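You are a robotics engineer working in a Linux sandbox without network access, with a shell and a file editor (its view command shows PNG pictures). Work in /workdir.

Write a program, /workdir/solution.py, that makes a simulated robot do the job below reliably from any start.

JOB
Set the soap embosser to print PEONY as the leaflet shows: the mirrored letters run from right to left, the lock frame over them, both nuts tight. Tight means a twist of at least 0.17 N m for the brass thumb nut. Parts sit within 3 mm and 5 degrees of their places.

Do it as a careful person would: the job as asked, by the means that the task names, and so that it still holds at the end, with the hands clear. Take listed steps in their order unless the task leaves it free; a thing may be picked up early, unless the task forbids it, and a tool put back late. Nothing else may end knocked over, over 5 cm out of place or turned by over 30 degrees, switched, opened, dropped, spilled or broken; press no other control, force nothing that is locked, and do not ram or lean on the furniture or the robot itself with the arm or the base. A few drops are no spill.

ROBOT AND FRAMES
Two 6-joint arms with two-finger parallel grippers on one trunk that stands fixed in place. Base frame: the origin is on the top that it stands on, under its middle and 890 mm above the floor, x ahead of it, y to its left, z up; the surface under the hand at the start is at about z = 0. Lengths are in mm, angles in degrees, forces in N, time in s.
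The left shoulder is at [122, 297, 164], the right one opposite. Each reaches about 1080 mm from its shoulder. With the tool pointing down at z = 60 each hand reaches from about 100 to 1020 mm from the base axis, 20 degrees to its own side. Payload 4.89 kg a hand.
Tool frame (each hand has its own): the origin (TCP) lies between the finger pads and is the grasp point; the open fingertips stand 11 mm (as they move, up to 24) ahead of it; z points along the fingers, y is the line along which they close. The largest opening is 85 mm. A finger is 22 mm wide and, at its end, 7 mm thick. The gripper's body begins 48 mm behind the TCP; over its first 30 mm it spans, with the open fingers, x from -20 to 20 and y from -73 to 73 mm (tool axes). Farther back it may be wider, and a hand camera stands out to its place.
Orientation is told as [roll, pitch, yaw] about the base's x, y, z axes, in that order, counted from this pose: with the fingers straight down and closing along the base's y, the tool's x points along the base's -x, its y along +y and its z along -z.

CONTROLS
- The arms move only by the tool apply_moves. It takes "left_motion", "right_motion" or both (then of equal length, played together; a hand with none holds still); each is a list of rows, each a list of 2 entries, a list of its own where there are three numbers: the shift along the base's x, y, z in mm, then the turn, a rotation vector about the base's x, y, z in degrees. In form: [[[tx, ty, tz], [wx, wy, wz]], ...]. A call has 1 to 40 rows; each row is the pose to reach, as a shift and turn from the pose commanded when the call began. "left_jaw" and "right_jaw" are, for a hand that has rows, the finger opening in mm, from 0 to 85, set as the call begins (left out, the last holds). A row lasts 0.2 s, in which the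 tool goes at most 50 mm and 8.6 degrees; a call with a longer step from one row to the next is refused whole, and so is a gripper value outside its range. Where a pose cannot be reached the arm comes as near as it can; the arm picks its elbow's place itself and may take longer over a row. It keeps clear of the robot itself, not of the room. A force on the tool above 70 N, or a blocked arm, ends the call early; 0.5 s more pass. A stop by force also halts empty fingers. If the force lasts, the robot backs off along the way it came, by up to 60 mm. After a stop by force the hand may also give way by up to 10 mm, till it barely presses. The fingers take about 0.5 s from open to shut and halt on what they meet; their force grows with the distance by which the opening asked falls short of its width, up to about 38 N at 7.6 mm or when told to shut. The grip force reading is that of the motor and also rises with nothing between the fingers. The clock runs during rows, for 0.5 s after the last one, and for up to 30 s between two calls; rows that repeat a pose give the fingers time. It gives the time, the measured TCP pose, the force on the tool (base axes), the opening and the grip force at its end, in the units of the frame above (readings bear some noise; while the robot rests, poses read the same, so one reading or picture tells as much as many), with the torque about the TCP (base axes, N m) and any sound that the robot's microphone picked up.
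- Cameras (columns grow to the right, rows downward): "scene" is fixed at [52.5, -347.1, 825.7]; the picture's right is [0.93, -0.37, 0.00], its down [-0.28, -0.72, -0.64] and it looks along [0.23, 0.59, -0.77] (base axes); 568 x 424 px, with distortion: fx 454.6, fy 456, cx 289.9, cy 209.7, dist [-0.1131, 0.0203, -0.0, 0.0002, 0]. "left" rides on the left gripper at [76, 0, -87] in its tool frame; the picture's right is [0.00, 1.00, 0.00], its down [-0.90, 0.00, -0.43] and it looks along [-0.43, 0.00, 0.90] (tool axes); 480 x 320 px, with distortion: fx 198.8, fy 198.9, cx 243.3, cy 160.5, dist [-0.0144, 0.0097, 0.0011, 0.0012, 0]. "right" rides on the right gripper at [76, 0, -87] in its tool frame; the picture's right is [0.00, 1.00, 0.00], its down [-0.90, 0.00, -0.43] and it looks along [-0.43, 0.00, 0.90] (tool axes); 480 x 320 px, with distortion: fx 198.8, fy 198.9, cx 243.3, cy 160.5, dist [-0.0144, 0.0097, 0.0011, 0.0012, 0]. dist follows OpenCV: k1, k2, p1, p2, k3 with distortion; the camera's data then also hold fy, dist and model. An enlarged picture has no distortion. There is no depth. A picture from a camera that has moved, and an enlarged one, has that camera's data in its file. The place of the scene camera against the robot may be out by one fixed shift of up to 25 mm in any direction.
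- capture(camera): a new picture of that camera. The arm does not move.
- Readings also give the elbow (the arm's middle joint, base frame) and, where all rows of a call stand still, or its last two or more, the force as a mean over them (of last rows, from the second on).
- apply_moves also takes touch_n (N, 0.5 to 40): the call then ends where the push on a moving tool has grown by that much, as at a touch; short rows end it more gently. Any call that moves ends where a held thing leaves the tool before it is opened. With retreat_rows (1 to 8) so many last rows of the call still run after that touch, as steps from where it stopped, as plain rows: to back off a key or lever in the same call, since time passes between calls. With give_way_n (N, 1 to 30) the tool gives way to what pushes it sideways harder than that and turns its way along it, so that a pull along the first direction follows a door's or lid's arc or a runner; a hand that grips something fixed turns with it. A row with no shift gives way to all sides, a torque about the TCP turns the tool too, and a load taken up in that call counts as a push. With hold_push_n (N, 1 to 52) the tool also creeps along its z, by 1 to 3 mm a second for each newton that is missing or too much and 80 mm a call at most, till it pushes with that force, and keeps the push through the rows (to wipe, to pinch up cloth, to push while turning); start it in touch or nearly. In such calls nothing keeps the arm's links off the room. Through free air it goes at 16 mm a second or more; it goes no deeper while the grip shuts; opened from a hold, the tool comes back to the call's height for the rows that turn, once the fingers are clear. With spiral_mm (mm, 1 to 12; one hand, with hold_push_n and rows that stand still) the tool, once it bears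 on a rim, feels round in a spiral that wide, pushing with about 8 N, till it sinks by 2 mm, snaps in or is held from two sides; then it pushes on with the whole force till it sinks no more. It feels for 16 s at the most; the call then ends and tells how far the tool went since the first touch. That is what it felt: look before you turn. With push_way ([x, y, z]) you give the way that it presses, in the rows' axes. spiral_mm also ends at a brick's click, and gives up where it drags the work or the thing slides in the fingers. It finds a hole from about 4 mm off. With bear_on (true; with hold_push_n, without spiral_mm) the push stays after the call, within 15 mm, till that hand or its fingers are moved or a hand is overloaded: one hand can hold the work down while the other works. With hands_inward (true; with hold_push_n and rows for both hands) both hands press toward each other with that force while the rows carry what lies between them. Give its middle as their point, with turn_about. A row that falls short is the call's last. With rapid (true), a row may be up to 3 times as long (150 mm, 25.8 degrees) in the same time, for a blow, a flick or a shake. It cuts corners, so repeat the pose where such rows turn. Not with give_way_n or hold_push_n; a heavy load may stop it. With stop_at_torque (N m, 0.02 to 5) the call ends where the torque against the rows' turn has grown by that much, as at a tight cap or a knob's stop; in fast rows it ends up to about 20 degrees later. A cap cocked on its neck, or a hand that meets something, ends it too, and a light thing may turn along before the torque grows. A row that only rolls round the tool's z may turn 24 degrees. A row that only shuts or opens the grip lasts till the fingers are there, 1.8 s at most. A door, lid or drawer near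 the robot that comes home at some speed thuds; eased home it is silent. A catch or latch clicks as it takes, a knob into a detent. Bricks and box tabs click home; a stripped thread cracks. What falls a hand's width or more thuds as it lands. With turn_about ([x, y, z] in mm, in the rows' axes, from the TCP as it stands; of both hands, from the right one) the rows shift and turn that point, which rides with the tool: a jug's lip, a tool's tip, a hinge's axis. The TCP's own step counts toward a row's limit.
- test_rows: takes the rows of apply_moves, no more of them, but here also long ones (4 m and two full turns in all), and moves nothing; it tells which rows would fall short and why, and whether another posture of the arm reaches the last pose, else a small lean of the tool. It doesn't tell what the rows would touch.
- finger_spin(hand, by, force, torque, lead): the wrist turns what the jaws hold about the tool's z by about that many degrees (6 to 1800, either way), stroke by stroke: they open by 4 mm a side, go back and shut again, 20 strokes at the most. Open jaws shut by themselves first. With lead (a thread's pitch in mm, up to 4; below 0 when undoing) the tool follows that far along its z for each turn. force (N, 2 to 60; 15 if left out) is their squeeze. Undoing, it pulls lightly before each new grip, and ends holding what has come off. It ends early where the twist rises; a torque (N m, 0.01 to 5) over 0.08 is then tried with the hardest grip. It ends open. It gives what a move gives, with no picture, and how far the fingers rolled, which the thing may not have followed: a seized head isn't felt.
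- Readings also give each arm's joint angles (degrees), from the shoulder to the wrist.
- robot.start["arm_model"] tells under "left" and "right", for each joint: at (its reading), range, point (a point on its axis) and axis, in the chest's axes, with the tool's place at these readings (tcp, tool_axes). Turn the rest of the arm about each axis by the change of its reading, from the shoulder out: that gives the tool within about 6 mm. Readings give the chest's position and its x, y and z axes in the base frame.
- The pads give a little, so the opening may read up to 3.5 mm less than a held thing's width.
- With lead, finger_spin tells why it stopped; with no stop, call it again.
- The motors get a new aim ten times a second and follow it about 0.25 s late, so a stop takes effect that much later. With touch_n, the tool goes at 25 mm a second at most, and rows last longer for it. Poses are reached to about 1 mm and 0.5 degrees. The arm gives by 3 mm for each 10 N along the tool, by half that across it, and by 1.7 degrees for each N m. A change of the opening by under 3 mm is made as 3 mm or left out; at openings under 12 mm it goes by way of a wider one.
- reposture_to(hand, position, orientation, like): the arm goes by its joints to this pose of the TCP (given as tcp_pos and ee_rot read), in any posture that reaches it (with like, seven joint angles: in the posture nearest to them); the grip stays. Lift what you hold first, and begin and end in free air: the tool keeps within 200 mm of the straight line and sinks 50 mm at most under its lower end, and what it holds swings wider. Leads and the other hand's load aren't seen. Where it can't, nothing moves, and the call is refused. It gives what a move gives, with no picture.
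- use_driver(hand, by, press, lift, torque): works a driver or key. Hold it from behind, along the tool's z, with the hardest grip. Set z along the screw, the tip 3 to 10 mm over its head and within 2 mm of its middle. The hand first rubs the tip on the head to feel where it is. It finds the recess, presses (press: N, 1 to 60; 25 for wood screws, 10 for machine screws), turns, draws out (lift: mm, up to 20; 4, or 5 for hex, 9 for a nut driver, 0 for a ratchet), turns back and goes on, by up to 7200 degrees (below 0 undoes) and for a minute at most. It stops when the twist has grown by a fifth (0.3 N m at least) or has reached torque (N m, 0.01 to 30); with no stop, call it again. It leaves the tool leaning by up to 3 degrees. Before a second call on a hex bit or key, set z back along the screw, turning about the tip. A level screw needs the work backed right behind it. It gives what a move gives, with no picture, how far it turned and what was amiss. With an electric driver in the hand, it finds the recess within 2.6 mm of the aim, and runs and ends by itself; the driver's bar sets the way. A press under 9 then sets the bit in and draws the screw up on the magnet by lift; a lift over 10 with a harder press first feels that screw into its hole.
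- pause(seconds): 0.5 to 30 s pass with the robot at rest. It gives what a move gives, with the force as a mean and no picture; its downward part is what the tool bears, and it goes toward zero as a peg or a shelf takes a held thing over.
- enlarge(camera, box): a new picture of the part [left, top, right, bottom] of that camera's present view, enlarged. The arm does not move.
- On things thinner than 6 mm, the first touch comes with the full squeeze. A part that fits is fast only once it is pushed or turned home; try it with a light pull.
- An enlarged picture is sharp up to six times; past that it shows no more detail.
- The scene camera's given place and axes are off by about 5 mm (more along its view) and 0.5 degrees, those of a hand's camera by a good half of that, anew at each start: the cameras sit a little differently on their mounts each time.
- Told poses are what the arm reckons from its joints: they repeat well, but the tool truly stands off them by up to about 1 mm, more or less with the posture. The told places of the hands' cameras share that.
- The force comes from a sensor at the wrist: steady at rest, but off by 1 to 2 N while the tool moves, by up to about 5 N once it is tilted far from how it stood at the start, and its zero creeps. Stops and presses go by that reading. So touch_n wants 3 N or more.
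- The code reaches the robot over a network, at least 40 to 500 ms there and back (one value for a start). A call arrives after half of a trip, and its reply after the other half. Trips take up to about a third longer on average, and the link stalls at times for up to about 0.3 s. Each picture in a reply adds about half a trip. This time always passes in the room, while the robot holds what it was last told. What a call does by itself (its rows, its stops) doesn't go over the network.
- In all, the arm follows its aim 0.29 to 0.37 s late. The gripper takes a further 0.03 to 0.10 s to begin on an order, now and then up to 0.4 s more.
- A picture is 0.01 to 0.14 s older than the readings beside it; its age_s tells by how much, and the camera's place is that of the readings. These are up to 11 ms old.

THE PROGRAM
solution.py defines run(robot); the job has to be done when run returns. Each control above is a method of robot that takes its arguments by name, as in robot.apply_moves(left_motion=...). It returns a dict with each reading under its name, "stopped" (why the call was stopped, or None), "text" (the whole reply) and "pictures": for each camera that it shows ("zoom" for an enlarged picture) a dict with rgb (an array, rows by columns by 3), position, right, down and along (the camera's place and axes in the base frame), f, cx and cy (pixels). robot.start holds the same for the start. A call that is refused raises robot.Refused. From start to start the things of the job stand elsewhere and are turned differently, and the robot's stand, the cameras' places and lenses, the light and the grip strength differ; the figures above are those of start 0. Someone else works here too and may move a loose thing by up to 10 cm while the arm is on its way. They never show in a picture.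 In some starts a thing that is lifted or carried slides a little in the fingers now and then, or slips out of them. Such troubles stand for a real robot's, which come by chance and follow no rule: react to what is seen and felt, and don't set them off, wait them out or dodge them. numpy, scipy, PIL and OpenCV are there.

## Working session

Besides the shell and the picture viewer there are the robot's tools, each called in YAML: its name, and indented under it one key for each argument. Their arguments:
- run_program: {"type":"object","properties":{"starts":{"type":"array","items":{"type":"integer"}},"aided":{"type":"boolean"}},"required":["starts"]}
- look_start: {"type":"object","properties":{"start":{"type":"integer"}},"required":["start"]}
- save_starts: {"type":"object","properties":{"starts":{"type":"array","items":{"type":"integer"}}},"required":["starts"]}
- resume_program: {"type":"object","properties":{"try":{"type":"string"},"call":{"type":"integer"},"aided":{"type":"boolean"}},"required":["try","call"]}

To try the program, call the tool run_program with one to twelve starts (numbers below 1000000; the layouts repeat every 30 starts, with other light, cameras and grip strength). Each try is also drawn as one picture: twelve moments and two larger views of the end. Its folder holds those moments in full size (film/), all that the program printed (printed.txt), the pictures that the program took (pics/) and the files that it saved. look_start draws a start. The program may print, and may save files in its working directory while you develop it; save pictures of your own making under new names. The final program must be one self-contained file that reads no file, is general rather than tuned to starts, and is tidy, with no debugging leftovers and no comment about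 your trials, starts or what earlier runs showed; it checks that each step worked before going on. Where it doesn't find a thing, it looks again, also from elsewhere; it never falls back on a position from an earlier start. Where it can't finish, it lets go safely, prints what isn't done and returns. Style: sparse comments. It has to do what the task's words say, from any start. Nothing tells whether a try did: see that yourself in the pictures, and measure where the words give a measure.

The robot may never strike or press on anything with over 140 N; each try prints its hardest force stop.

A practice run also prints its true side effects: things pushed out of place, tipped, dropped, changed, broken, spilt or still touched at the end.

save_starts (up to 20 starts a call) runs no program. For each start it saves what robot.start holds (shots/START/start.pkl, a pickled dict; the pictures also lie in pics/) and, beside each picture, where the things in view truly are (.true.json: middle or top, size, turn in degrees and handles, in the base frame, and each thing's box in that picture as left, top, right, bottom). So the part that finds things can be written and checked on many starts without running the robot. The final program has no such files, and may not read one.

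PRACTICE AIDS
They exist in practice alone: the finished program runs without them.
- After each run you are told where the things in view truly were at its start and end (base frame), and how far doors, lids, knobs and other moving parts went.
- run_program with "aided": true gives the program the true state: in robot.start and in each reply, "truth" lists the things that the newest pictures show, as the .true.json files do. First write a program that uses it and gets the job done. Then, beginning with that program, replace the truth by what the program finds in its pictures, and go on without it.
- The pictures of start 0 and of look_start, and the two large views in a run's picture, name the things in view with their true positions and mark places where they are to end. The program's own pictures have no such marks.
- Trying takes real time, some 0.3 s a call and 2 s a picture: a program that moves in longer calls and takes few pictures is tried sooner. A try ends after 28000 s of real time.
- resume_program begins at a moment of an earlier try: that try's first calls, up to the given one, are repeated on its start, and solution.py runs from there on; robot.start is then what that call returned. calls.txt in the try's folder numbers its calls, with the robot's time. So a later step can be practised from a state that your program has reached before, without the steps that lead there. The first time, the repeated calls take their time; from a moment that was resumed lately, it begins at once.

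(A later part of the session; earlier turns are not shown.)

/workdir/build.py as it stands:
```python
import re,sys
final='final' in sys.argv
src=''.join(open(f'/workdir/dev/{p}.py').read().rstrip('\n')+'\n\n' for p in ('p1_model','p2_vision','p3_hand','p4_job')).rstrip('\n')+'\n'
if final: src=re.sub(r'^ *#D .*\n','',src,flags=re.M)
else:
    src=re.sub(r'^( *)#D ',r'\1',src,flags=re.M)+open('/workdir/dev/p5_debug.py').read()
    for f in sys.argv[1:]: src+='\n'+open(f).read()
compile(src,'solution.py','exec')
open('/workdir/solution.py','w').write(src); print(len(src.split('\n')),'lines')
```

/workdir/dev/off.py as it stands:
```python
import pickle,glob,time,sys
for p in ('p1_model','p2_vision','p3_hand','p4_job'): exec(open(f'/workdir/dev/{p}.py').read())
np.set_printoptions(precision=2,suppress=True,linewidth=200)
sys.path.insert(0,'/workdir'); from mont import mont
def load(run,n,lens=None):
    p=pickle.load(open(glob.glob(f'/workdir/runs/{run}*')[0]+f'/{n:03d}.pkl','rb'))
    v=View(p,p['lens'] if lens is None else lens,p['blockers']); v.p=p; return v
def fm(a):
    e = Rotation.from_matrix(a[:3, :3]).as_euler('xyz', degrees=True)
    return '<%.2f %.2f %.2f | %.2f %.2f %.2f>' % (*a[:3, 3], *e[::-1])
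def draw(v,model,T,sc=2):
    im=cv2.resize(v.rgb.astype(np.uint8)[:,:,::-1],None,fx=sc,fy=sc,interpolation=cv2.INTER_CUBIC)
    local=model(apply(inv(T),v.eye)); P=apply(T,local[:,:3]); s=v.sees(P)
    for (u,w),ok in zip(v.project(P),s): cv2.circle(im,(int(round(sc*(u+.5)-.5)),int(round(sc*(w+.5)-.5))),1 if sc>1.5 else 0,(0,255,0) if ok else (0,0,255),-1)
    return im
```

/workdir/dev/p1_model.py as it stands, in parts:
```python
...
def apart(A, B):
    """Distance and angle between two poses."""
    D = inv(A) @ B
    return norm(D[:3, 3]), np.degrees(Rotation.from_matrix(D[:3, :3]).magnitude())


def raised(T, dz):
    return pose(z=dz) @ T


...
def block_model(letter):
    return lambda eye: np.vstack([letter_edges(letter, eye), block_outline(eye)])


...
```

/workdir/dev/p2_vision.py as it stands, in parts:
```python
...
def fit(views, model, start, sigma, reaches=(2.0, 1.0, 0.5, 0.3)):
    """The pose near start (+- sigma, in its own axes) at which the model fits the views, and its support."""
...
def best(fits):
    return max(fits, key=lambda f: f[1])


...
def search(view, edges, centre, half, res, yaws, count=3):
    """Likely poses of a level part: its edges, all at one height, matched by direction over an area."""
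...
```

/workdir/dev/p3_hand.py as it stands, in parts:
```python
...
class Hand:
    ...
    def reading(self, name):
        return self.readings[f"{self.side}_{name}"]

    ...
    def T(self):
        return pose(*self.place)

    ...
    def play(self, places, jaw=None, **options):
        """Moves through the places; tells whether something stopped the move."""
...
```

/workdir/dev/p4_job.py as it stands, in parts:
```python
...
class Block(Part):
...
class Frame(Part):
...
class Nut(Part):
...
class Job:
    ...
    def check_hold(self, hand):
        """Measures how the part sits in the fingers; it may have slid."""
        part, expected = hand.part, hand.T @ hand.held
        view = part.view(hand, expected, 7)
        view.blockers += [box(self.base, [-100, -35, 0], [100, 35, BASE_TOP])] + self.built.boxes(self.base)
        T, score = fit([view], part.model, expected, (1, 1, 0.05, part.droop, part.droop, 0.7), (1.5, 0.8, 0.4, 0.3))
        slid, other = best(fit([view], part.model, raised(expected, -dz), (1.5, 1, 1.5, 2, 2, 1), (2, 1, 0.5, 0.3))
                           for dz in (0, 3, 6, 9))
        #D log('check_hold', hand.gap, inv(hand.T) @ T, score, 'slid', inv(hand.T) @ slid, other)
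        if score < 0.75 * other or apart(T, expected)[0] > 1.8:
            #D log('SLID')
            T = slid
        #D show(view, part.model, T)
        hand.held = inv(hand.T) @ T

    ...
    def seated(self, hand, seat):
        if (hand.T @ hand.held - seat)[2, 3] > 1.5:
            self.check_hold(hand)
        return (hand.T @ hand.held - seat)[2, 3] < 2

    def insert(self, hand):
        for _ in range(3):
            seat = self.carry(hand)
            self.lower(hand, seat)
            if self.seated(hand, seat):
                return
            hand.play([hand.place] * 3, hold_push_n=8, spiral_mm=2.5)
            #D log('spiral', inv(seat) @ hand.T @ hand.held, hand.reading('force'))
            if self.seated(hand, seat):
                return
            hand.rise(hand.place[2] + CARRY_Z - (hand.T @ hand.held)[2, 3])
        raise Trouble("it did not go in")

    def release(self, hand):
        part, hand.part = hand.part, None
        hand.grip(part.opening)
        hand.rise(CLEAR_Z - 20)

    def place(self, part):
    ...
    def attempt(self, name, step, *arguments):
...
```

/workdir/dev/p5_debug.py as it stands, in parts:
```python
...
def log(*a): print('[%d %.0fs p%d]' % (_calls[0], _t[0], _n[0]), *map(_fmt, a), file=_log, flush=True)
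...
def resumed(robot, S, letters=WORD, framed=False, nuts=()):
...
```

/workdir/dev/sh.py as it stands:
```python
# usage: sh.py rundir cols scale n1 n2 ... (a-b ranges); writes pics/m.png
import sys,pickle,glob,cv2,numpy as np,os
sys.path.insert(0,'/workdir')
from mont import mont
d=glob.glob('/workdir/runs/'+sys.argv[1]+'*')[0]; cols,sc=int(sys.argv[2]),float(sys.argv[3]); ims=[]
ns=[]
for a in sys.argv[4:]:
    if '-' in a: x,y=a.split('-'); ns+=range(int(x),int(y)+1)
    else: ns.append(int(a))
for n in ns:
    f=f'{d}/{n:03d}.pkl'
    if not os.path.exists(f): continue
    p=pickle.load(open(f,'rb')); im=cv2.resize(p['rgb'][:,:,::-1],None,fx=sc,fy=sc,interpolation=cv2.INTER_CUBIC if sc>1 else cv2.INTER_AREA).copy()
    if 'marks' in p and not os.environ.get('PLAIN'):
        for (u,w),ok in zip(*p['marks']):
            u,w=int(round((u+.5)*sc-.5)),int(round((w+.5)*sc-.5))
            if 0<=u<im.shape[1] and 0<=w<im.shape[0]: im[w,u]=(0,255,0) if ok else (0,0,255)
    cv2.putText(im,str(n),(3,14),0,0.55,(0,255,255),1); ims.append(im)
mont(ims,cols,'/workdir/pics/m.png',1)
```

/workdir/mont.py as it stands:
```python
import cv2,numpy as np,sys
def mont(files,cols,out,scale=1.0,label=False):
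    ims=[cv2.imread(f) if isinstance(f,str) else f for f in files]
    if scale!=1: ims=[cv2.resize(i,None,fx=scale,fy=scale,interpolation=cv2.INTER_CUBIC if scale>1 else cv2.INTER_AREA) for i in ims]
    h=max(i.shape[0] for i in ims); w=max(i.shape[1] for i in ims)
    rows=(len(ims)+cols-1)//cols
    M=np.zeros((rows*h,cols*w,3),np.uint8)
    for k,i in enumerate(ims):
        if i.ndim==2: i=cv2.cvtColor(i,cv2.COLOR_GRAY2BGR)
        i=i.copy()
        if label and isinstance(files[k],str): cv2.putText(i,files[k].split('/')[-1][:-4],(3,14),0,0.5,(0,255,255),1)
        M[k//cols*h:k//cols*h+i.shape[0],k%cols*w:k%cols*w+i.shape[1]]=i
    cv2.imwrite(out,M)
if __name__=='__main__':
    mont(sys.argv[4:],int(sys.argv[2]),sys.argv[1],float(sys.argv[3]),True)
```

```bash
cd /workdir && cut -c1-250 runs/022_start3/log.txt | sed -n '1,14p;/find letter Y/,$p'; python dev/sh.py 022 3 1.25 15 47-54
```

```text
[5 14s p2] base 0.71 <274.00 -14.00 0.00 | -33.00 0.00 0.00> <268.15 -12.35 -7.19 | -32.94 -0.00 -0.00>
[15 34s p7] calibrated right [-3.79  0.96 -7.74  0.14  0.21  0.26  0.27 -0.1  -0.44] <269.03 -14.28 0.00 | -33.16 -0.00 -0.02> 0.77
[15 34s p7] STATE {'lens': [[-3.79, 0.964, -7.745, 0.138, 0.215, 0.264, 0.272, -0.097, -0.44], [0.0, 0.0, 0.0, 0.0, 0.0, 0.0, 0.0, 0.0, 0.0]], 'axis': [[60.0, -420.1], [60.0, 419.9]], 'parked': [False, True], 'hand': 0, 'base': [269.03, -14.28, 0, -3
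[28 67s p12] calibrated left [ 0.01 -2.29  5.32 -0.19 -0.19 -0.14  0.17  0.07 -0.24] <268.53 -15.26 0.00 | -33.25 0.00 -0.02> 0.81
[28 67s p12] STATE {'lens': [[-3.79, 0.964, -7.745, 0.138, 0.215, 0.264, 0.272, -0.097, -0.44], [0.007, -2.288, 5.325, -0.195, -0.188, -0.143, 0.172, 0.068, -0.244]], 'axis': [[60.0, -420.1], [60.0, 419.9]], 'parked': [True, False], 'hand': 1, 'base'
[31 72s p14] find letter P <364.97 124.37 8.00 | -66.00 0.00 0.00> <364.76 124.52 7.95 | -64.41 0.00 0.00> 0.96
[31 72s p14] grip left 0.83 <363.46 127.23 42.15 | -64.41 0.00 0.00> <294.47 -32.24 48.20 | -33.25 0.00 -0.02>
[33 78s p15] hover <364.75 124.55 8.00 | -64.41 0.00 0.00> 0.00
[33 78s p15] TROUBLE it is not where it was
[38 85s p18] find letter P <306.76 204.76 8.00 | -66.00 0.00 0.00> <306.88 204.42 8.01 | -64.39 -0.00 0.00> 0.79
[38 85s p18] grip left 0.01 <305.58 207.13 42.21 | -64.39 -0.00 0.00> <294.47 -32.24 48.20 | -33.25 0.00 -0.02>
[40 92s p19] hover <307.26 204.66 8.00 | -64.29 -0.00 0.00> 0.97
[43 96s p19] at grasp <0.11 0.32 -0.40 | 0.09 0.00 0.30>
[44 98s p19] held 18.80 <2.96 0.00 -33.99 | -0.00 -0.20 0.10>
[127 240s p43] find letter Y <305.86 124.49 8.00 | 174.00 0.00 0.00> <305.86 124.50 7.97 | 174.80 0.00 -0.00> 0.87
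[128 248s p43] grip right 1.84 <308.85 124.23 42.17 | 174.80 0.00 -0.00> <237.13 5.09 48.20 | -33.18 0.00 0.00>
[130 256s p44] hover <305.84 125.79 8.18 | 175.62 0.00 0.00> 0.98
[133 260s p44] at grasp <-0.55 -0.28 0.92 | 0.08 -0.10 0.20>
[134 262s p44] held 18.80 <3.39 0.00 -35.32 | 0.00 0.10 0.30>
[138 273s p45] check_hold 18.80 <2.25 0.83 -35.33 | 0.48 -0.01 0.29> 0.58 slid <4.00 0.72 -38.30 | 0.23 0.88 0.11> 0.76
[139 273s p46] sight_base <269.16 -14.21 0.16 | -33.19 0.00 0.00> 0.71
[140 275s p46] lower 7 <-0.13 0.92 35.40 | 0.17 -0.00 -0.11>
[141 278s p46] lower 5.80 <0.16 -0.45 13.00 | 0.17 -0.00 -0.11>
[142 280s p46] lower 4.60 <0.27 -0.25 11.00 | 0.17 -0.00 -0.11>
[143 281s p46] lower 3.40 <0.38 -0.42 8.80 | 0.17 -0.00 -0.11>
[144 282s p46] lower 2.20 <-0.19 0.64 8.60 | 0.17 -0.00 -0.11>
[146 284s p46] lowered <-0.58 0.14 7.30 | 0.17 -0.00 -0.11> [-0.2, -0.2, 0.5]
[147 284s p47] check_hold 18.80 <2.21 0.82 -35.34 | 0.36 -0.07 0.30> 0.73 slid <2.94 0.64 -36.56 | 0.05 0.21 -0.01> 0.83
[148 292s p47] spiral <-1.77 -0.30 2.43 | 0.35 -0.97 -0.00> [0.8, -0.2, 0.7]
[149 292s p48] check_hold 18.80 <2.42 0.72 -35.34 | 0.57 -0.07 0.30> 0.73 slid <2.91 0.72 -35.67 | 0.65 -0.60 0.25> 0.75
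[152 295s p49] check_hold 18.80 <2.09 0.60 -35.36 | 0.64 -0.16 0.31> 0.72 slid <3.70 0.53 -38.10 | 0.30 0.79 0.25> 0.83
[153 295s p50] sight_base <268.86 -14.39 0.13 | -33.16 0.00 0.00> 0.59
[154 297s p50] lower 7 <-0.05 0.02 36.20 | 0.01 0.04 0.01>
[155 300s p50] lower 5.80 <-0.30 -0.15 12.00 | -0.09 0.04 0.01>
[156 303s p50] lowered <-0.63 0.71 7.20 | -0.09 0.04 0.01> [0.2, 0.3, 0.5]
[157 303s p51] check_hold 18.80 <2.18 0.60 -35.37 | 0.37 -0.21 0.33> 0.84 slid <2.92 0.42 -36.63 | 0.17 0.17 0.13> 0.83
[158 309s p51] spiral <-1.01 0.24 2.48 | 0.33 0.29 -0.27> [0.5, -0.5, 0.6]
[159 309s p52] check_hold 18.80 <2.39 0.91 -35.36 | 0.59 -0.21 0.32> 0.77 slid <2.88 0.73 -35.75 | 0.67 -0.63 -0.09> 0.79
[162 312s p53] check_hold 18.80 <2.72 1.18 -35.37 | 0.36 -0.26 0.33> 0.72 slid <3.02 1.07 -35.81 | 0.07 -0.33 0.15> 0.71
[163 312s p54] sight_base <269.20 -14.44 0.21 | -33.17 0.00 0.00> 0.72
[164 314s p54] lower 7 <-0.40 0.85 35.61 | -0.17 -0.06 0.23>
[165 317s p54] lower 5.80 <0.23 -0.23 12.81 | -0.17 -0.06 0.33>
[166 319s p54] lowered <-0.10 -0.09 7.21 | -0.17 -0.06 0.33> [0.1, 0.0, 0.6]
[167 319s p55] check_hold 18.80 <1.94 0.76 -35.38 | 0.20 -0.31 0.34> 0.74 slid <3.52 0.65 -37.96 | 0.78 0.52 0.25> 0.84
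[168 326s p55] spiral <-2.18 0.00 2.33 | 0.48 -1.11 -0.36> [1.0, -0.3, 0.5]
[169 326s p56] check_hold 18.80 <2.39 0.85 -35.38 | 0.51 -0.31 0.34> 0.75 slid <2.75 0.68 -35.61 | 0.66 -0.68 -0.08> 0.75
[170 328s p56] TROUBLE it did not go in
[171 328s p57] end, cpu 18.36
```

View /workdir/pics/m.png

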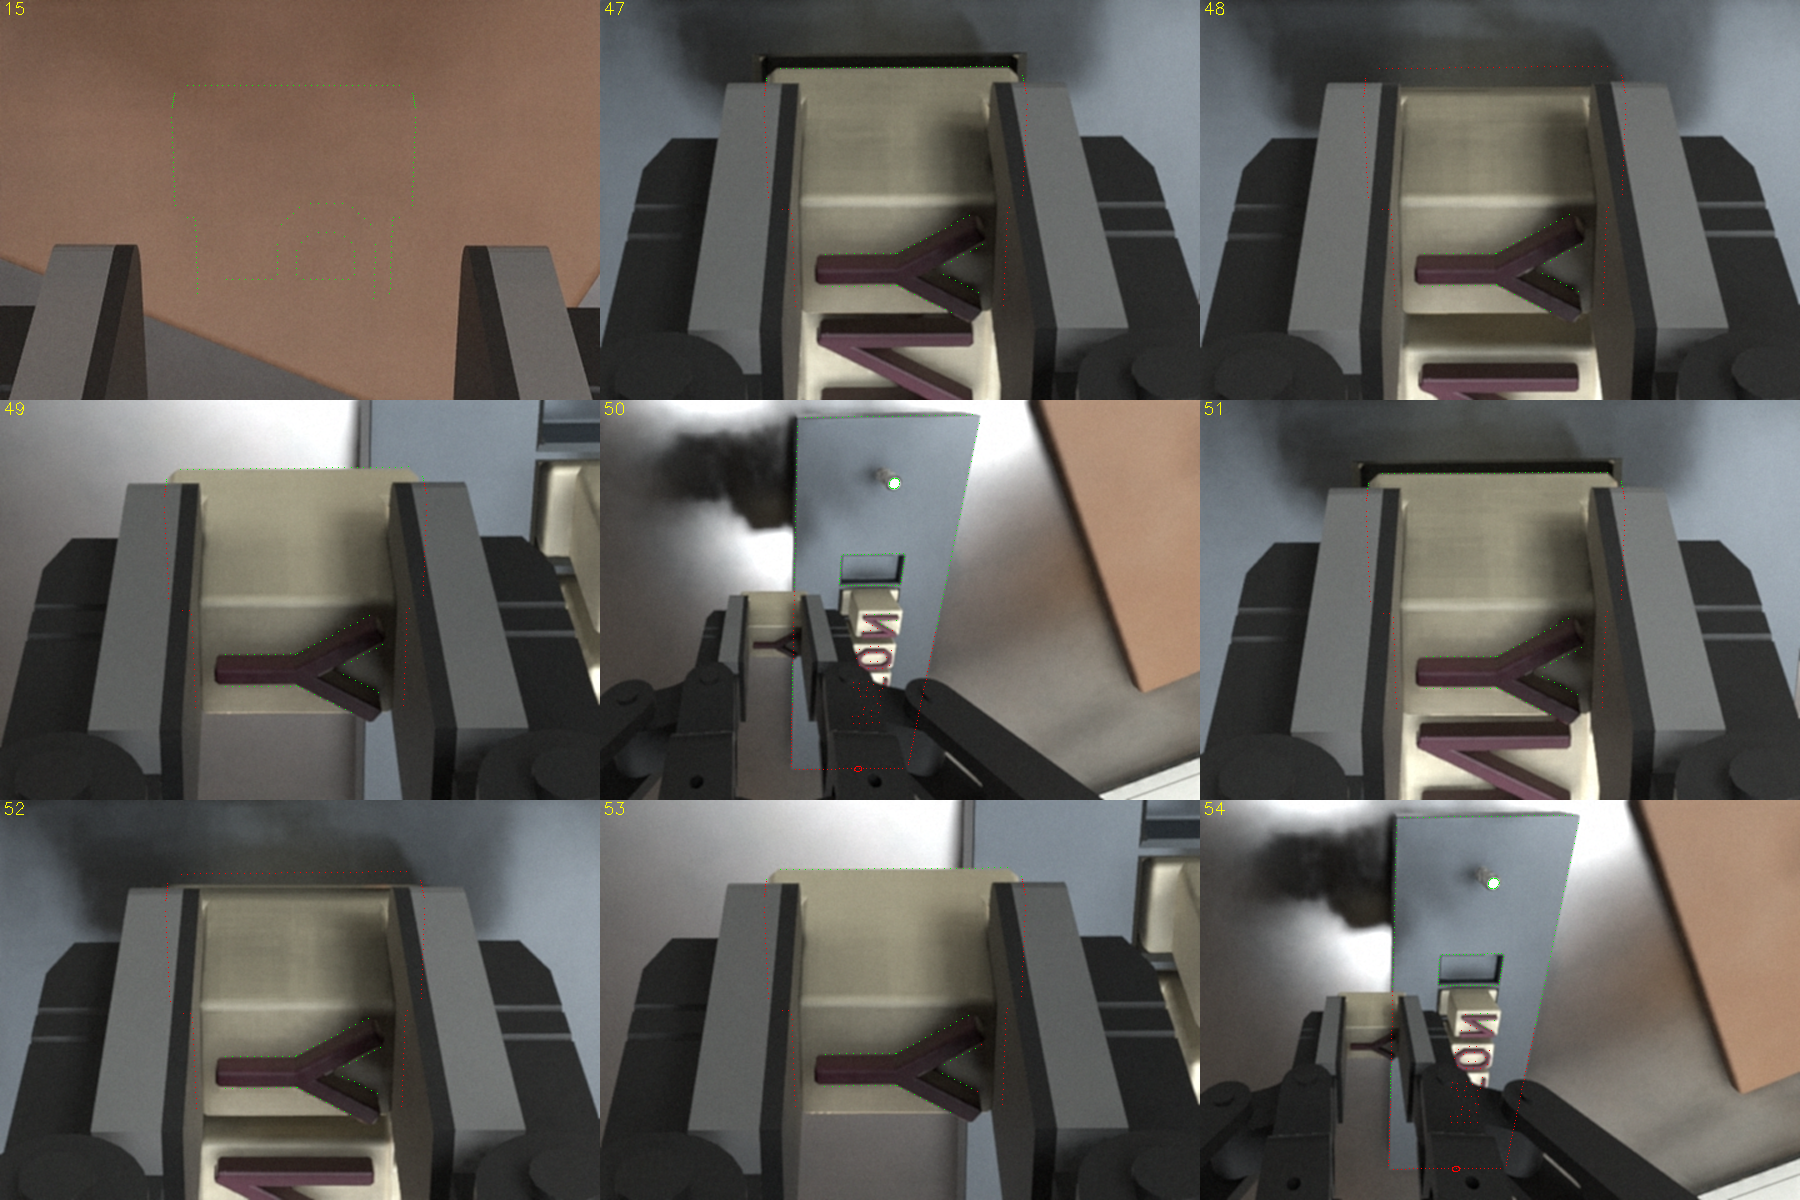

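```bash
cd /workdir && cat > dev/t5.py <<'E'
exec(open('/workdir/dev/off.py').read())
import re
for run in ('021','022'):
    L=open(glob.glob(f'runs/{run}*')[0]+'/log.txt').read().split('\n')
    letter=None
    for i,l in enumerate(L):
        m=re.search(r'find letter (\w)',l)
        if m: letter=m.group(1)
        if 'check_hold' in l and 'sight_base' in L[i+1]:
            n=int(re.search(r'p(\d+)\]',l).group(1)); v=load(run,n); T=v.p['T']; H=v.p['held']; model=block_model(letter)
            out=[]
            for sig in ((1.5,1,3,0.1,0.1,0.7),(1.5,1,3,1,1,0.7),(2,1,3,3,3,1)):
                f,s=best(fit([v],model,raised(T@H,-dz),sig,(2,1,0.5,0.3,0.3)) for dz in (0,3,6))
                D=inv(T)@f; e=Rotation.from_matrix(D[:3,:3]).as_euler('xyz',degrees=True)
                out.append('x%.2f dz%.2f p%.1f s%.2f'%(D[0,3],D[2,3]-H[2,3],e[1],s))
            print(run,n,letter,v.p['hand'],' | '.join(out))
E
python dev/t5.py; grep -h "lowered\|spiral" runs/022_start3/log.txt | head -8; sed -n 150,160p runs/022_start3/calls.txt | cut -c1-250
```

```text
022 20 P left x3.34 dz0.13 p-0.2 s0.84 | x3.43 dz-0.06 p0.1 s0.82 | x3.47 dz-0.13 p0.1 s0.82
022 26 E left x3.93 dz0.14 p-0.0 s0.85 | x3.63 dz0.76 p-0.8 s0.88 | x3.53 dz0.97 p-1.1 s0.89
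022 32 O left x4.01 dz0.07 p0.1 s0.82 | x4.18 dz-0.25 p0.4 s0.80 | x4.23 dz-0.34 p0.5 s0.80
022 45 Y right x3.33 dz-1.70 p0.1 s0.80 | x3.83 dz-2.64 p0.7 s0.80 | x3.81 dz-2.61 p0.7 s0.78
022 49 Y right x2.98 dz-1.39 p-0.1 s0.84 | x3.22 dz-1.85 p0.3 s0.84 | x3.61 dz-2.60 p0.7 s0.83
022 53 Y right x3.13 dz-0.65 p-0.2 s0.80 | x3.11 dz-0.62 p-0.2 s0.72 | x3.46 dz-1.27 p0.1 s0.80
[55 114s p21] lowered <-0.19 -0.23 0.11 | 0.03 -0.07 0.02> [-0.6, -0.2, 0.5]
[78 159s p27] lowered <-0.03 -0.01 0.24 | -0.14 -0.30 -0.10> [-0.4, -0.6, 0.5]
[98 194s p33] lowered <0.37 0.11 0.25 | 0.21 -0.28 0.39> [-0.7, -0.6, 0.8]
[118 227s p39] lowered <0.37 -0.15 3.81 | 0.10 0.28 0.13> [-0.1, -0.4, 0.2]
[120 233s p40] spiral <0.26 0.64 -0.47 | 0.03 -0.13 -0.77> [-0.7, -1.0, 0.2]
[146 284s p46] lowered <-0.58 0.14 7.30 | 0.17 -0.00 -0.11> [-0.2, -0.2, 0.5]
[148 292s p47] spiral <-1.77 -0.30 2.43 | 0.35 -0.97 -0.00> [0.8, -0.2, 0.7]
[156 303s p50] lowered <-0.63 0.71 7.20 | -0.09 0.04 0.01> [0.2, 0.3, 0.5]
150 279.6 s apply_moves
151 280.6 s apply_moves
152 281.5 s apply_moves
153 282.5 s apply_moves
154 283.8 s apply_moves
155 284.1 s enlarge
156 292.4 s apply_moves
157 292.7 s enlarge
158 294.0 s apply_moves
159 295.2 s apply_moves
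160 295.4 s enlarge
```

```bash
cd /workdir && python - <<'E'
s=open('dev/p4_job.py').read()
s=s.replace('''        slid, other = best(fit([view], part.model, raised(expected, -dz), (1.5, 1, 1.5, 2, 2, 1), (2, 1, 0.5, 0.3))
                           for dz in (0, 3, 6, 9))''','''        slid, other = best(fit([view], part.model, raised(expected, -dz), (1.5, 1, 3, 1, 1, 1), (2, 1, 0.5, 0.3))
                           for dz in (0, 3, 6, 9))''')
s=s.replace("if score < 0.75 * other or apart(T, expected)[0] > 1.8:","if score < 0.8 * other or apart(T, expected)[0] > 1.8 or (expected - slid)[2, 3] > 1.3:")
s=s.replace('''        if (hand.T @ hand.held - seat)[2, 3] > 1.5:
            self.check_hold(hand)
        return (hand.T @ hand.held - seat)[2, 3] < 2
''','''        return (hand.T @ hand.held - seat)[2, 3] < 3
''')
s=s.replace('''            hand.play([hand.place] * 3, hold_push_n=8, spiral_mm=2.5)
            #D log('spiral', inv(seat) @ hand.T @ hand.held, hand.reading('force'))
            if self.seated(hand, seat):''','''            touch = hand.place[2]
            hand.play([hand.place] * 3, hold_push_n=8, spiral_mm=2.5)
            #D log('spiral', inv(seat) @ hand.T @ hand.held, hand.reading('force'), hand.readings['stopped'])
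            if self.seated(hand, seat) or touch - hand.place[2] > hand.part.rim - seat[2, 3] - 1.7:''')
open('dev/p4_job.py','w').write(s)
E
grep STATE runs/022_start3/log.txt | tail -1
cat > dev/x_res.py <<'E'
def run(robot):
    S={'lens': [[-3.79, 0.964, -7.745, 0.138, 0.215, 0.264, 0.272, -0.097, -0.44], [0.007, -2.288, 5.325, -0.195, -0.188, -0.143, 0.172, 0.068, -0.244]], 'axis': [[60.0, -420.1], [60.0, 419.9]], 'parked': [False, True], 'hand': 0, 'base': [269.1,-14.2,0,-33.19]}
    try:
        j=resumed(robot,S); h=j.hand
        h.part=Block('Y'); j.release(h)
        j.attempt("frame", j.place, Frame())
        j.built.framed = True
        for end in (1, -1):
            j.attempt("nut", j.screw_on, Nut(end))
            j.built.nuts.append(end)
    except Exception:
        log(traceback.format_exc()); print(traceback.format_exc()[-600:])
E
python build.py dev/x_res.py
```

```text
[123 236s p41] STATE {'lens': [[-3.79, 0.964, -7.745, 0.138, 0.215, 0.264, 0.272, -0.097, -0.44], [0.007, -2.288, 5.325, -0.195, -0.188, -0.143, 0.172, 0.068, -0.244]], 'axis': [[60.0, -420.1], [60.0, 419.9]], 'parked': [True, False], 'hand': 1, 'base': [268.09, -15.16, 0, -33.18]}
1062 lines
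```

resume_program:
  try: "022_start3"
  call: 156

```text
start 3: the program ran to its end; ended at 374 s after 68 calls; force stops 0; side effects: none; picture: runs/023_start3/film.png
truly, at the start (base frame, mm): embosser base middle [268.0, -15.0, 18.0], turned -33.0 degrees; letter p block middle [364.0, 125.0, 21.0], turned -64.0 degrees; letter e block middle [302.0, 272.0, 21.0], turned 156.0 degrees; letter o block middle [265.0, 123.0, 21.0], turned -92.0 degrees; letter n block middle [345.0, 267.0, 21.0], turned -87.0 degrees; letter y block middle [305.0, 125.0, 21.0], turned 176.0 degrees; lock frame middle [351.0, -356.0, 19.0], turned -91.0 degrees; brass thumb nut middle [295.0, -294.0, 16.0], turned -149.0 degrees; brass thumb nut middle [294.0, -365.0, 16.0], turned -140.0 degrees; soap embosser leaflet middle [585.0, 68.0, 133.0], turned -87.0 degrees; soap loaf middle [579.0, -261.0, 49.0], turned 14.0 degrees; soap loaf middle [608.0, -354.0, 49.0], turned 14.0 degrees; letter t block middle [345.0, 219.0, 21.0], turned -94.0 degrees; letter board middle [305.0, 195.0, 4.0], turned -90.0 degrees; lock frame board middle [311.0, -355.0, 8.0], turned -91.0 degrees; letter m block middle [265.0, 267.0, 21.0], turned -87.0 degrees
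truly, at the end (base frame, mm): embosser base middle [268.0, -15.0, 18.0], turned -33.0 degrees; letter p block middle [296.0, -34.0, 27.0], turned -33.0 degrees; letter e block middle [282.0, -24.0, 27.0], turned -33.0 degrees; letter o block middle [268.0, -15.0, 27.0], turned -33.0 degrees; letter n block middle [253.0, -5.0, 27.0], turned -33.0 degrees; letter y block middle [239.0, 4.0, 27.0], turned -33.0 degrees; lock frame middle [268.0, -15.0, 25.0], turned -33.0 degrees; brass thumb nut middle [291.0, -311.0, 16.0], turned 126.0 degrees; brass thumb nut middle [294.0, -365.0, 16.0], turned -140.0 degrees; lock frame board middle [311.0, -355.0, 8.0], turned -91.0 degrees; soap loaf middle [608.0, -354.0, 49.0], turned 14.0 degrees; soap loaf middle [579.0, -261.0, 49.0], turned 14.0 degrees; drying tray middle [330.0, -650.0, 11.0], turned -90.0 degrees; scrap tub middle [650.0, -590.0, 40.0], turned -87.0 degrees; soap box middle [520.0, -750.0, 50.0], turned -86.0 degrees
truly, parts that move: soap box flap turns from 0 (shut) to 135 (open) degrees: 135 at the start, 135 to 135 on the way, 135 at the end
nut: it slipped out of the fingers
nut: it slipped out of the fingers
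nut: it is not where it was
Traceback (most recent call last):
  File "solution.py", line 1058, in run
    j.attempt("nut", j.screw_on, Nut(end))
    ~~~~~~~~~^^^^^^^^^^^^^^^^^^^^^^^^^^^^^
  File "solution.py", line 966, in attempt
    raise Trouble(name)
<run_path>.Trouble: nut
```

```bash
cd /workdir && cut -c1-250 runs/023_start3/log.txt | head -70; ls runs/023_start3/*.pkl | wc -l; python dev/sh.py 023 4 1 2-21
```

```text
[6 301s p2] find lock frame <353.00 -354.50 15.00 | 90.00 0.00 0.00> <352.69 -355.94 15.02 | 88.98 -0.00 -0.00> 0.75
[6 301s p2] grip right 0.73 <352.69 -355.94 38.72 | -91.02 0.00 0.00> <269.10 -14.20 44.70 | -33.19 0.00 0.00>
[8 307s p3] hover <351.76 -356.18 15.08 | -91.05 0.00 0.00> 0.70
[11 312s p3] at grasp <0.11 0.24 -0.48 | -0.05 0.20 0.40>
[12 314s p3] held 40.00 <-0.01 0.00 -23.22 | 0.00 0.00 -0.40>
[15 319s p4] check_hold 40.00 <0.30 0.30 -23.22 | 0.01 0.92 0.10> 0.69 slid <0.37 0.33 -23.33 | -0.16 0.25 0.04> 0.72
[16 319s p5] sight_base <268.66 -14.40 0.30 | -33.23 0.00 0.00> 0.78
[17 320s p5] lower 7 <-0.25 -0.00 28.69 | -0.06 0.22 0.10>
[18 322s p5] lower 5.80 <-0.03 -0.34 24.59 | -0.06 0.22 0.10>
[19 328s p5] lowered <-0.01 0.34 0.08 | -0.06 0.32 0.20> [0.8, -0.3, 0.6]
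[22 331s p6] placed <0.56 0.57 0.54 | 0.06 0.15 0.04> 0.96
[22 331s p6] STATE {'lens': [[-3.79, 0.964, -7.745, 0.138, 0.215, 0.264, 0.272, -0.097, -0.44], [0.007, -2.288, 5.325, -0.195, -0.188, -0.143, 0.172, 0.068, -0.244]], 'axis': [[60.0, -420.1], [60.0, 419.9]], 'parked': [False, True], 'hand': 0, 'base'
[26 335s p8] find nut at the P end <297.00 -294.00 8.00 | 0.00 0.00 0.00> <296.60 -293.77 8.00 | -0.00 0.00 0.00> 0.96
[26 335s p8] grip right 0.00 <296.60 -293.77 37.03 | -10.00 0.00 0.00> <333.99 -57.20 58.03 | 56.77 0.00 0.00>
[28 338s p9] hover <296.52 -294.19 8.07 | -103.01 -0.00 0.00> 0.78
[31 343s p9] at grasp <0.07 0.52 0.50 | -0.09 0.30 0.40>
[32 345s p9] held 24.00 <0.11 -0.00 -29.53 | -90.00 -0.40 0.30>
[34 346s p9] STOPPED apply_moves stopped in row 1 (right hand): the held thing left the tool; the commanded pose is now the measured one <296.20 -293.90 79.40 | -12.60 0.30 0.40> 0.00
[34 346s p9] TROUBLE it slipped out of the fingers
[39 350s p12] find nut at the P end <296.00 -293.00 8.00 | 0.00 0.00 0.00> <296.00 -292.71 8.00 | -0.00 0.00 -0.00> 0.96
[39 350s p12] grip right 0.00 <296.00 -292.71 37.04 | -10.00 0.00 -0.00> <333.99 -57.20 58.03 | 56.77 0.00 0.00>
[41 353s p13] hover <295.86 -292.70 8.06 | -102.51 0.00 0.00> 0.79
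[44 357s p13] at grasp <-0.50 -0.31 0.30 | 0.01 -0.20 -0.20>
[45 359s p13] held 24.00 <0.42 0.00 -29.44 | -90.00 0.20 -0.20>
[47 362s p13] STOPPED apply_moves stopped in row 5 (right hand): the held thing left the tool; the commanded pose is now the measured one <298.60 -250.20 79.20 | 2.10 -0.20 -0.30> 0.00
[47 362s p13] TROUBLE it slipped out of the fingers
[52 365s p16] find nut at the P end <292.00 -310.00 8.00 | 0.00 0.00 0.00> <292.71 -309.68 7.99 | -2.68 -0.00 0.00> 0.62
[52 365s p16] grip right 0.00 <292.71 -309.68 37.02 | -12.68 -0.00 0.00> <333.99 -57.20 58.03 | 56.77 0.00 0.00>
[54 368s p17] hover <289.78 -311.21 7.98 | -98.45 0.00 -0.00> 0.61
[56 370s p18] hover <289.78 -311.54 7.97 | -104.61 0.00 -0.00> 0.58
[56 370s p18] TROUBLE it is not where it was
[61 373s p21] find nut at the P end <292.00 -312.00 8.00 | 0.00 0.00 0.00> <292.29 -312.92 7.99 | -2.23 -0.00 -0.00> 0.65
[61 373s p21] TROUBLE nut
[61 373s p21] Traceback (most recent call last):
  File "solution.py", line 1058, in run
    j.attempt("nut", j.screw_on, Nut(end))
    ~~~~~~~~~^^^^^^^^^^^^^^^^^^^^^^^^^^^^^
  File "solution.py", line 966, in attempt
    raise Trouble(name)
<run_path>.Trouble: nut

21
```

View /workdir/pics/m.png

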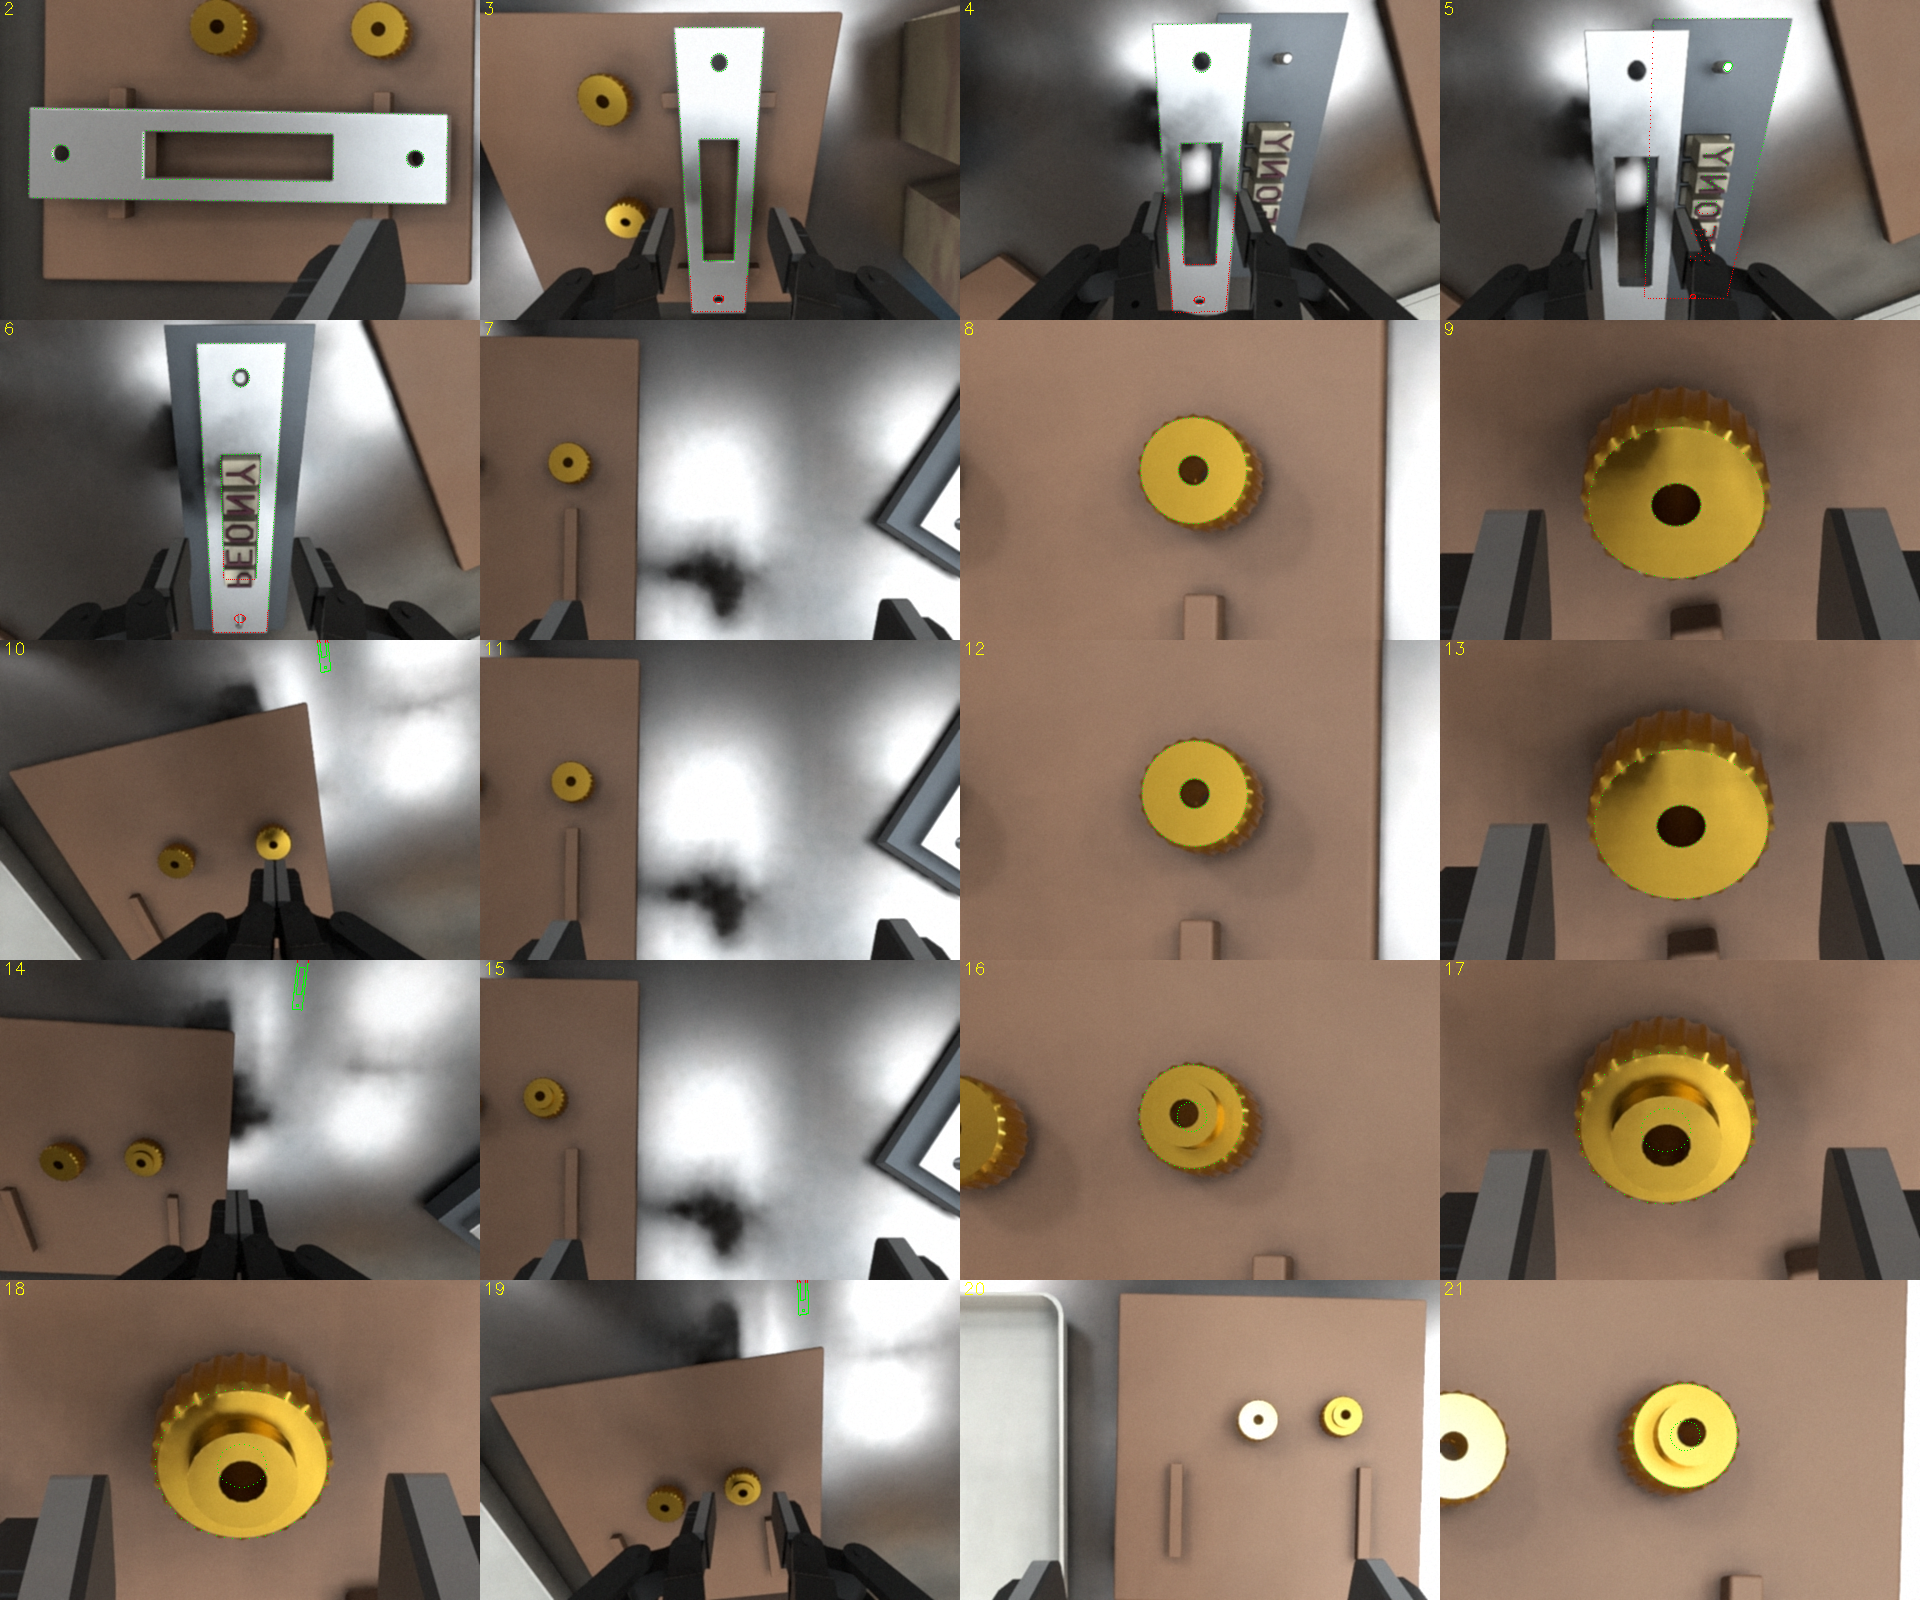

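```bash
cd /workdir && sed -n '176,200p' runs/023_start3/calls.txt | cut -c1-150; grep STATE runs/023_start3/log.txt | cut -c230-
cat > dev/x_res.py <<'E'
def run(robot):
    S={'lens': [[-3.79, 0.964, -7.745, 0.138, 0.215, 0.264, 0.272, -0.097, -0.44], [0.007, -2.288, 5.325, -0.195, -0.188, -0.143, 0.172, 0.068, -0.244]], 'axis': [[60.0, -420.1], [60.0, 419.9]], 'parked': [False, True], 'hand': 0, 'base': [268.7,-14.4,0,-33.2]}
    try:
        j=resumed(robot,S,framed=True); h=j.hand
        for end in (1, -1):
            n=Nut(end); n.side=-400
            j.attempt("nut", j.screw_on, n)
            j.built.nuts.append(end)
    except Exception:
        log(traceback.format_exc()); print(traceback.format_exc()[-600:])
E
python build.py dev/x_res.py
```

```text
176 319.2 s enlarge
177 320.5 s apply_moves
178 321.9 s apply_moves
179 328.3 s apply_moves
180 330.0 s apply_moves
181 331.2 s apply_moves
182 331.4 s enlarge
183 332.6 s apply_moves
184 335.2 s apply_moves
185 335.4 s enlarge
186 335.7 s enlarge
187 336.0 s test_rows
188 338.4 s apply_moves
189 338.6 s enlarge
190 339.8 s apply_moves
191 341.3 s apply_moves
192 342.9 s apply_moves
193 344.6 s apply_moves
194 345.8 s apply_moves
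195 346.4 s apply_moves
196 346.5 s enlarge
197 347.6 s apply_moves
198 349.6 s apply_moves
199 349.8 s enlarge
200 350.1 s enlarge
e], 'hand': 0, 'base': [268.66, -14.4, 0, -33.23]}
1060 lines
```

resume_program:
  try: "023_start3"
  call: 182

```text
start 3: the program ran to its end; ended at 669 s after 106 calls; force stops 0; side effects: none; picture: runs/024_start3/film.png
truly, at the start (base frame, mm): embosser base middle [268.0, -15.0, 18.0], turned -33.0 degrees; letter p block middle [364.0, 125.0, 21.0], turned -64.0 degrees; letter e block middle [302.0, 272.0, 21.0], turned 156.0 degrees; letter o block middle [265.0, 123.0, 21.0], turned -92.0 degrees; letter n block middle [345.0, 267.0, 21.0], turned -87.0 degrees; letter y block middle [305.0, 125.0, 21.0], turned 176.0 degrees; lock frame middle [351.0, -356.0, 19.0], turned -91.0 degrees; brass thumb nut middle [295.0, -294.0, 16.0], turned -149.0 degrees; brass thumb nut middle [294.0, -365.0, 16.0], turned -140.0 degrees; soap embosser leaflet middle [585.0, 68.0, 133.0], turned -87.0 degrees; soap loaf middle [579.0, -261.0, 49.0], turned 14.0 degrees; soap loaf middle [608.0, -354.0, 49.0], turned 14.0 degrees; letter t block middle [345.0, 219.0, 21.0], turned -94.0 degrees; letter board middle [305.0, 195.0, 4.0], turned -90.0 degrees; lock frame board middle [311.0, -355.0, 8.0], turned -91.0 degrees; letter m block middle [265.0, 267.0, 21.0], turned -87.0 degrees
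truly, at the end (base frame, mm): embosser base middle [266.0, -16.0, 18.0], turned -34.0 degrees; letter p block middle [294.0, -35.0, 27.0], turned -34.0 degrees; letter e block middle [280.0, -26.0, 27.0], turned -34.0 degrees; letter o block middle [267.0, -16.0, 27.0], turned -34.0 degrees; letter n block middle [252.0, -6.0, 27.0], turned -34.0 degrees; letter y block middle [238.0, 4.0, 27.0], turned -34.0 degrees; lock frame middle [267.0, -16.0, 25.0], turned -34.0 degrees; brass thumb nut middle [331.0, -60.0, 36.0], turned 89.0 degrees; brass thumb nut middle [294.0, -365.0, 16.0], turned -140.0 degrees; lock frame board middle [311.0, -355.0, 8.0], turned -91.0 degrees; soap loaf middle [579.0, -261.0, 49.0], turned 14.0 degrees; soap loaf middle [608.0, -354.0, 49.0], turned 14.0 degrees; drying tray middle [330.0, -650.0, 11.0], turned -90.0 degrees; scrap tub middle [650.0, -590.0, 40.0], turned -87.0 degrees; soap embosser leaflet middle [585.0, 68.0, 133.0], turned -87.0 degrees
truly, parts that move: soap box flap turns from 0 (shut) to 135 (open) degrees: 135 at the start, 135 to 135 on the way, 135 at the end
nut: it is not where it was
nut: it is not where it was
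nut: it is not where it was
Traceback (most recent call last):
  File "solution.py", line 1056, in run
    j.attempt("nut", j.screw_on, n)
    ~~~~~~~~~^^^^^^^^^^^^^^^^^^^^^^
  File "solution.py", line 966, in attempt
    raise Trouble(name)
<run_path>.Trouble: nut
```

```bash
cd /workdir && cut -c1-420 runs/024_start3/log.txt | grep -v "^left\|^right_[jewr]\|^chest\|^$" | head -90
```

```text
[4 338s p2] find nut at the P end <296.00 -294.00 8.00 | 0.00 0.00 0.00> <296.08 -293.91 8.02 | -0.00 0.00 0.00> 0.96
[4 338s p2] grip right 0.00 <296.08 -293.91 37.06 | -10.00 0.00 0.00> <334.05 -57.16 58.03 | 56.80 0.00 0.00>
[6 341s p3] hover <296.61 -294.23 8.06 | -97.57 -0.00 0.00> 0.75
[9 346s p3] at grasp <0.14 -0.36 -0.39 | 0.07 0.00 0.40>
[10 348s p3] held 24.40 <-0.32 0.00 -28.74 | -90.00 -0.40 0.00>
[13 352s p4] check_hold 24.40 <-0.23 -0.49 -28.73 | -90.00 -0.40 -0.00> 0.87 slid <-0.36 -0.48 -28.60 | -90.00 -0.34 -0.13> 0.87
[14 352s p5] sight_base <268.86 -13.98 0.07 | -33.20 0.00 -0.00> 0.84
[15 354s p5] lower 7 <-0.02 -0.18 20.40 | -0.10 0.10 0.10>
[16 356s p5] lower 5.80 <-0.02 0.18 14.10 | -0.10 0.10 0.10>
[17 358s p5] lowered <0.36 0.04 5.60 | -0.10 0.00 0.10> [1.9, -2.2, -2.0]
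[18 421s p5] t: 420.7
right_tcp_pos: [332.9, -58.2, 59.6]
right_force: [0.3, -0.2, -0.5]
right_mean force: [0.32, -0.18, -0.47]
right_finger_gap: 37.2
right_gripper_force: 0.1
fingers rolled: 1070.0
strokes: 7
[20 481s p6] t: 480.6
right_tcp_pos: [331.7, -59.0, 57.5]
right_force: [-0.2, -0.1, -0.6]
right_mean force: [0.01, 0.03, -1.13]
right_finger_gap: 37.2
right_gripper_force: 0.0
fingers rolled: 900.0
strokes: 6
[22 524s p7] STOPPED finger_spin the twist at the wrist rose to the torque asked for <331.90 -59.30 55.40 | 44.10 -0.90 -0.40> 37.20
[22 524s p7] t: 524.2
right_tcp_pos: [331.9, -59.3, 55.4]
right_force: [0.2, 0.2, -0.9]
right_mean force: [0.15, 0.1, -0.69]
right_finger_gap: 37.2
right_gripper_force: 0.0
fingers rolled: 362.0
strokes: 5
stopped: the twist at the wrist rose to the torque asked for
[24 526s p8] STATE {'lens': [[-3.79, 0.964, -7.745, 0.138, 0.215, 0.264, 0.272, -0.097, -0.44], [0.007, -2.288, 5.325, -0.195, -0.188, -0.143, 0.172, 0.068, -0.244]], 'axis': [[60.0, -420.1], [60.0, 419.9]], 'parked': [False, True], 'hand': 0, 'base': [268.86, -13.98, 0, -33.2]}
[27 529s p10] find nut at the Y end <229.00 -439.00 8.00 | 0.00 0.00 0.00> <225.74 -440.27 0.00 | -0.00 0.00 0.00> 0.12
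[40 558s p16] find nut at the Y end <295.00 -365.00 8.00 | 0.00 0.00 0.00> <294.86 -365.04 8.01 | -0.00 0.00 -0.00> 0.96
[40 558s p16] grip right 0.00 <294.86 -365.04 37.04 | -30.00 0.00 -0.00> <203.51 28.78 58.03 | 56.80 0.00 0.00>
[42 562s p17] hover <295.17 -365.42 8.03 | -122.18 0.00 0.00> 0.47
[42 562s p17] TROUBLE it is not where it was
[47 566s p20] find nut at the Y end <229.00 -439.00 8.00 | 0.00 0.00 0.00> <229.31 -438.56 8.00 | 0.00 0.00 -0.00> 0.12
[60 595s p26] find nut at the Y end <295.00 -365.00 8.00 | 0.00 0.00 0.00> <294.93 -365.10 8.01 | -0.00 0.00 -0.00> 0.96
[60 595s p26] grip right 0.00 <294.93 -365.10 37.04 | -30.00 0.00 -0.00> <203.51 28.78 58.03 | 56.80 0.00 0.00>
[62 598s p27] hover <295.19 -365.57 8.03 | -121.60 -0.00 0.00> 0.53
[62 598s p27] TROUBLE it is not where it was
[79 631s p35] find nut at the Y end <295.00 -365.00 8.00 | 0.00 0.00 0.00> <295.03 -365.13 8.01 | -0.00 0.00 -0.00> 0.96
[79 631s p35] grip right 0.00 <295.03 -365.13 37.04 | -30.00 0.00 -0.00> <203.51 28.78 58.03 | 56.80 0.00 0.00>
[81 635s p36] hover <294.80 -365.26 8.03 | -117.88 0.00 0.00> 0.51
[81 635s p36] TROUBLE it is not where it was
[86 639s p39] find nut at the Y end <229.00 -439.00 8.00 | 0.00 0.00 0.00> <229.03 -438.67 8.00 | -0.00 0.00 0.00> 0.13
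[99 668s p45] find nut at the Y end <295.00 -365.00 8.00 | 0.00 0.00 0.00> <295.09 -365.11 8.01 | -0.00 0.00 -0.00> 0.96
[99 668s p45] TROUBLE nut
[99 668s p45] Traceback (most recent call last):
  File "solution.py", line 1056, in run
    j.attempt("nut", j.screw_on, n)
    ~~~~~~~~~^^^^^^^^^^^^^^^^^^^^^^
  File "solution.py", line 966, in attempt
    raise Trouble(name)
<run_path>.Trouble: nut
```

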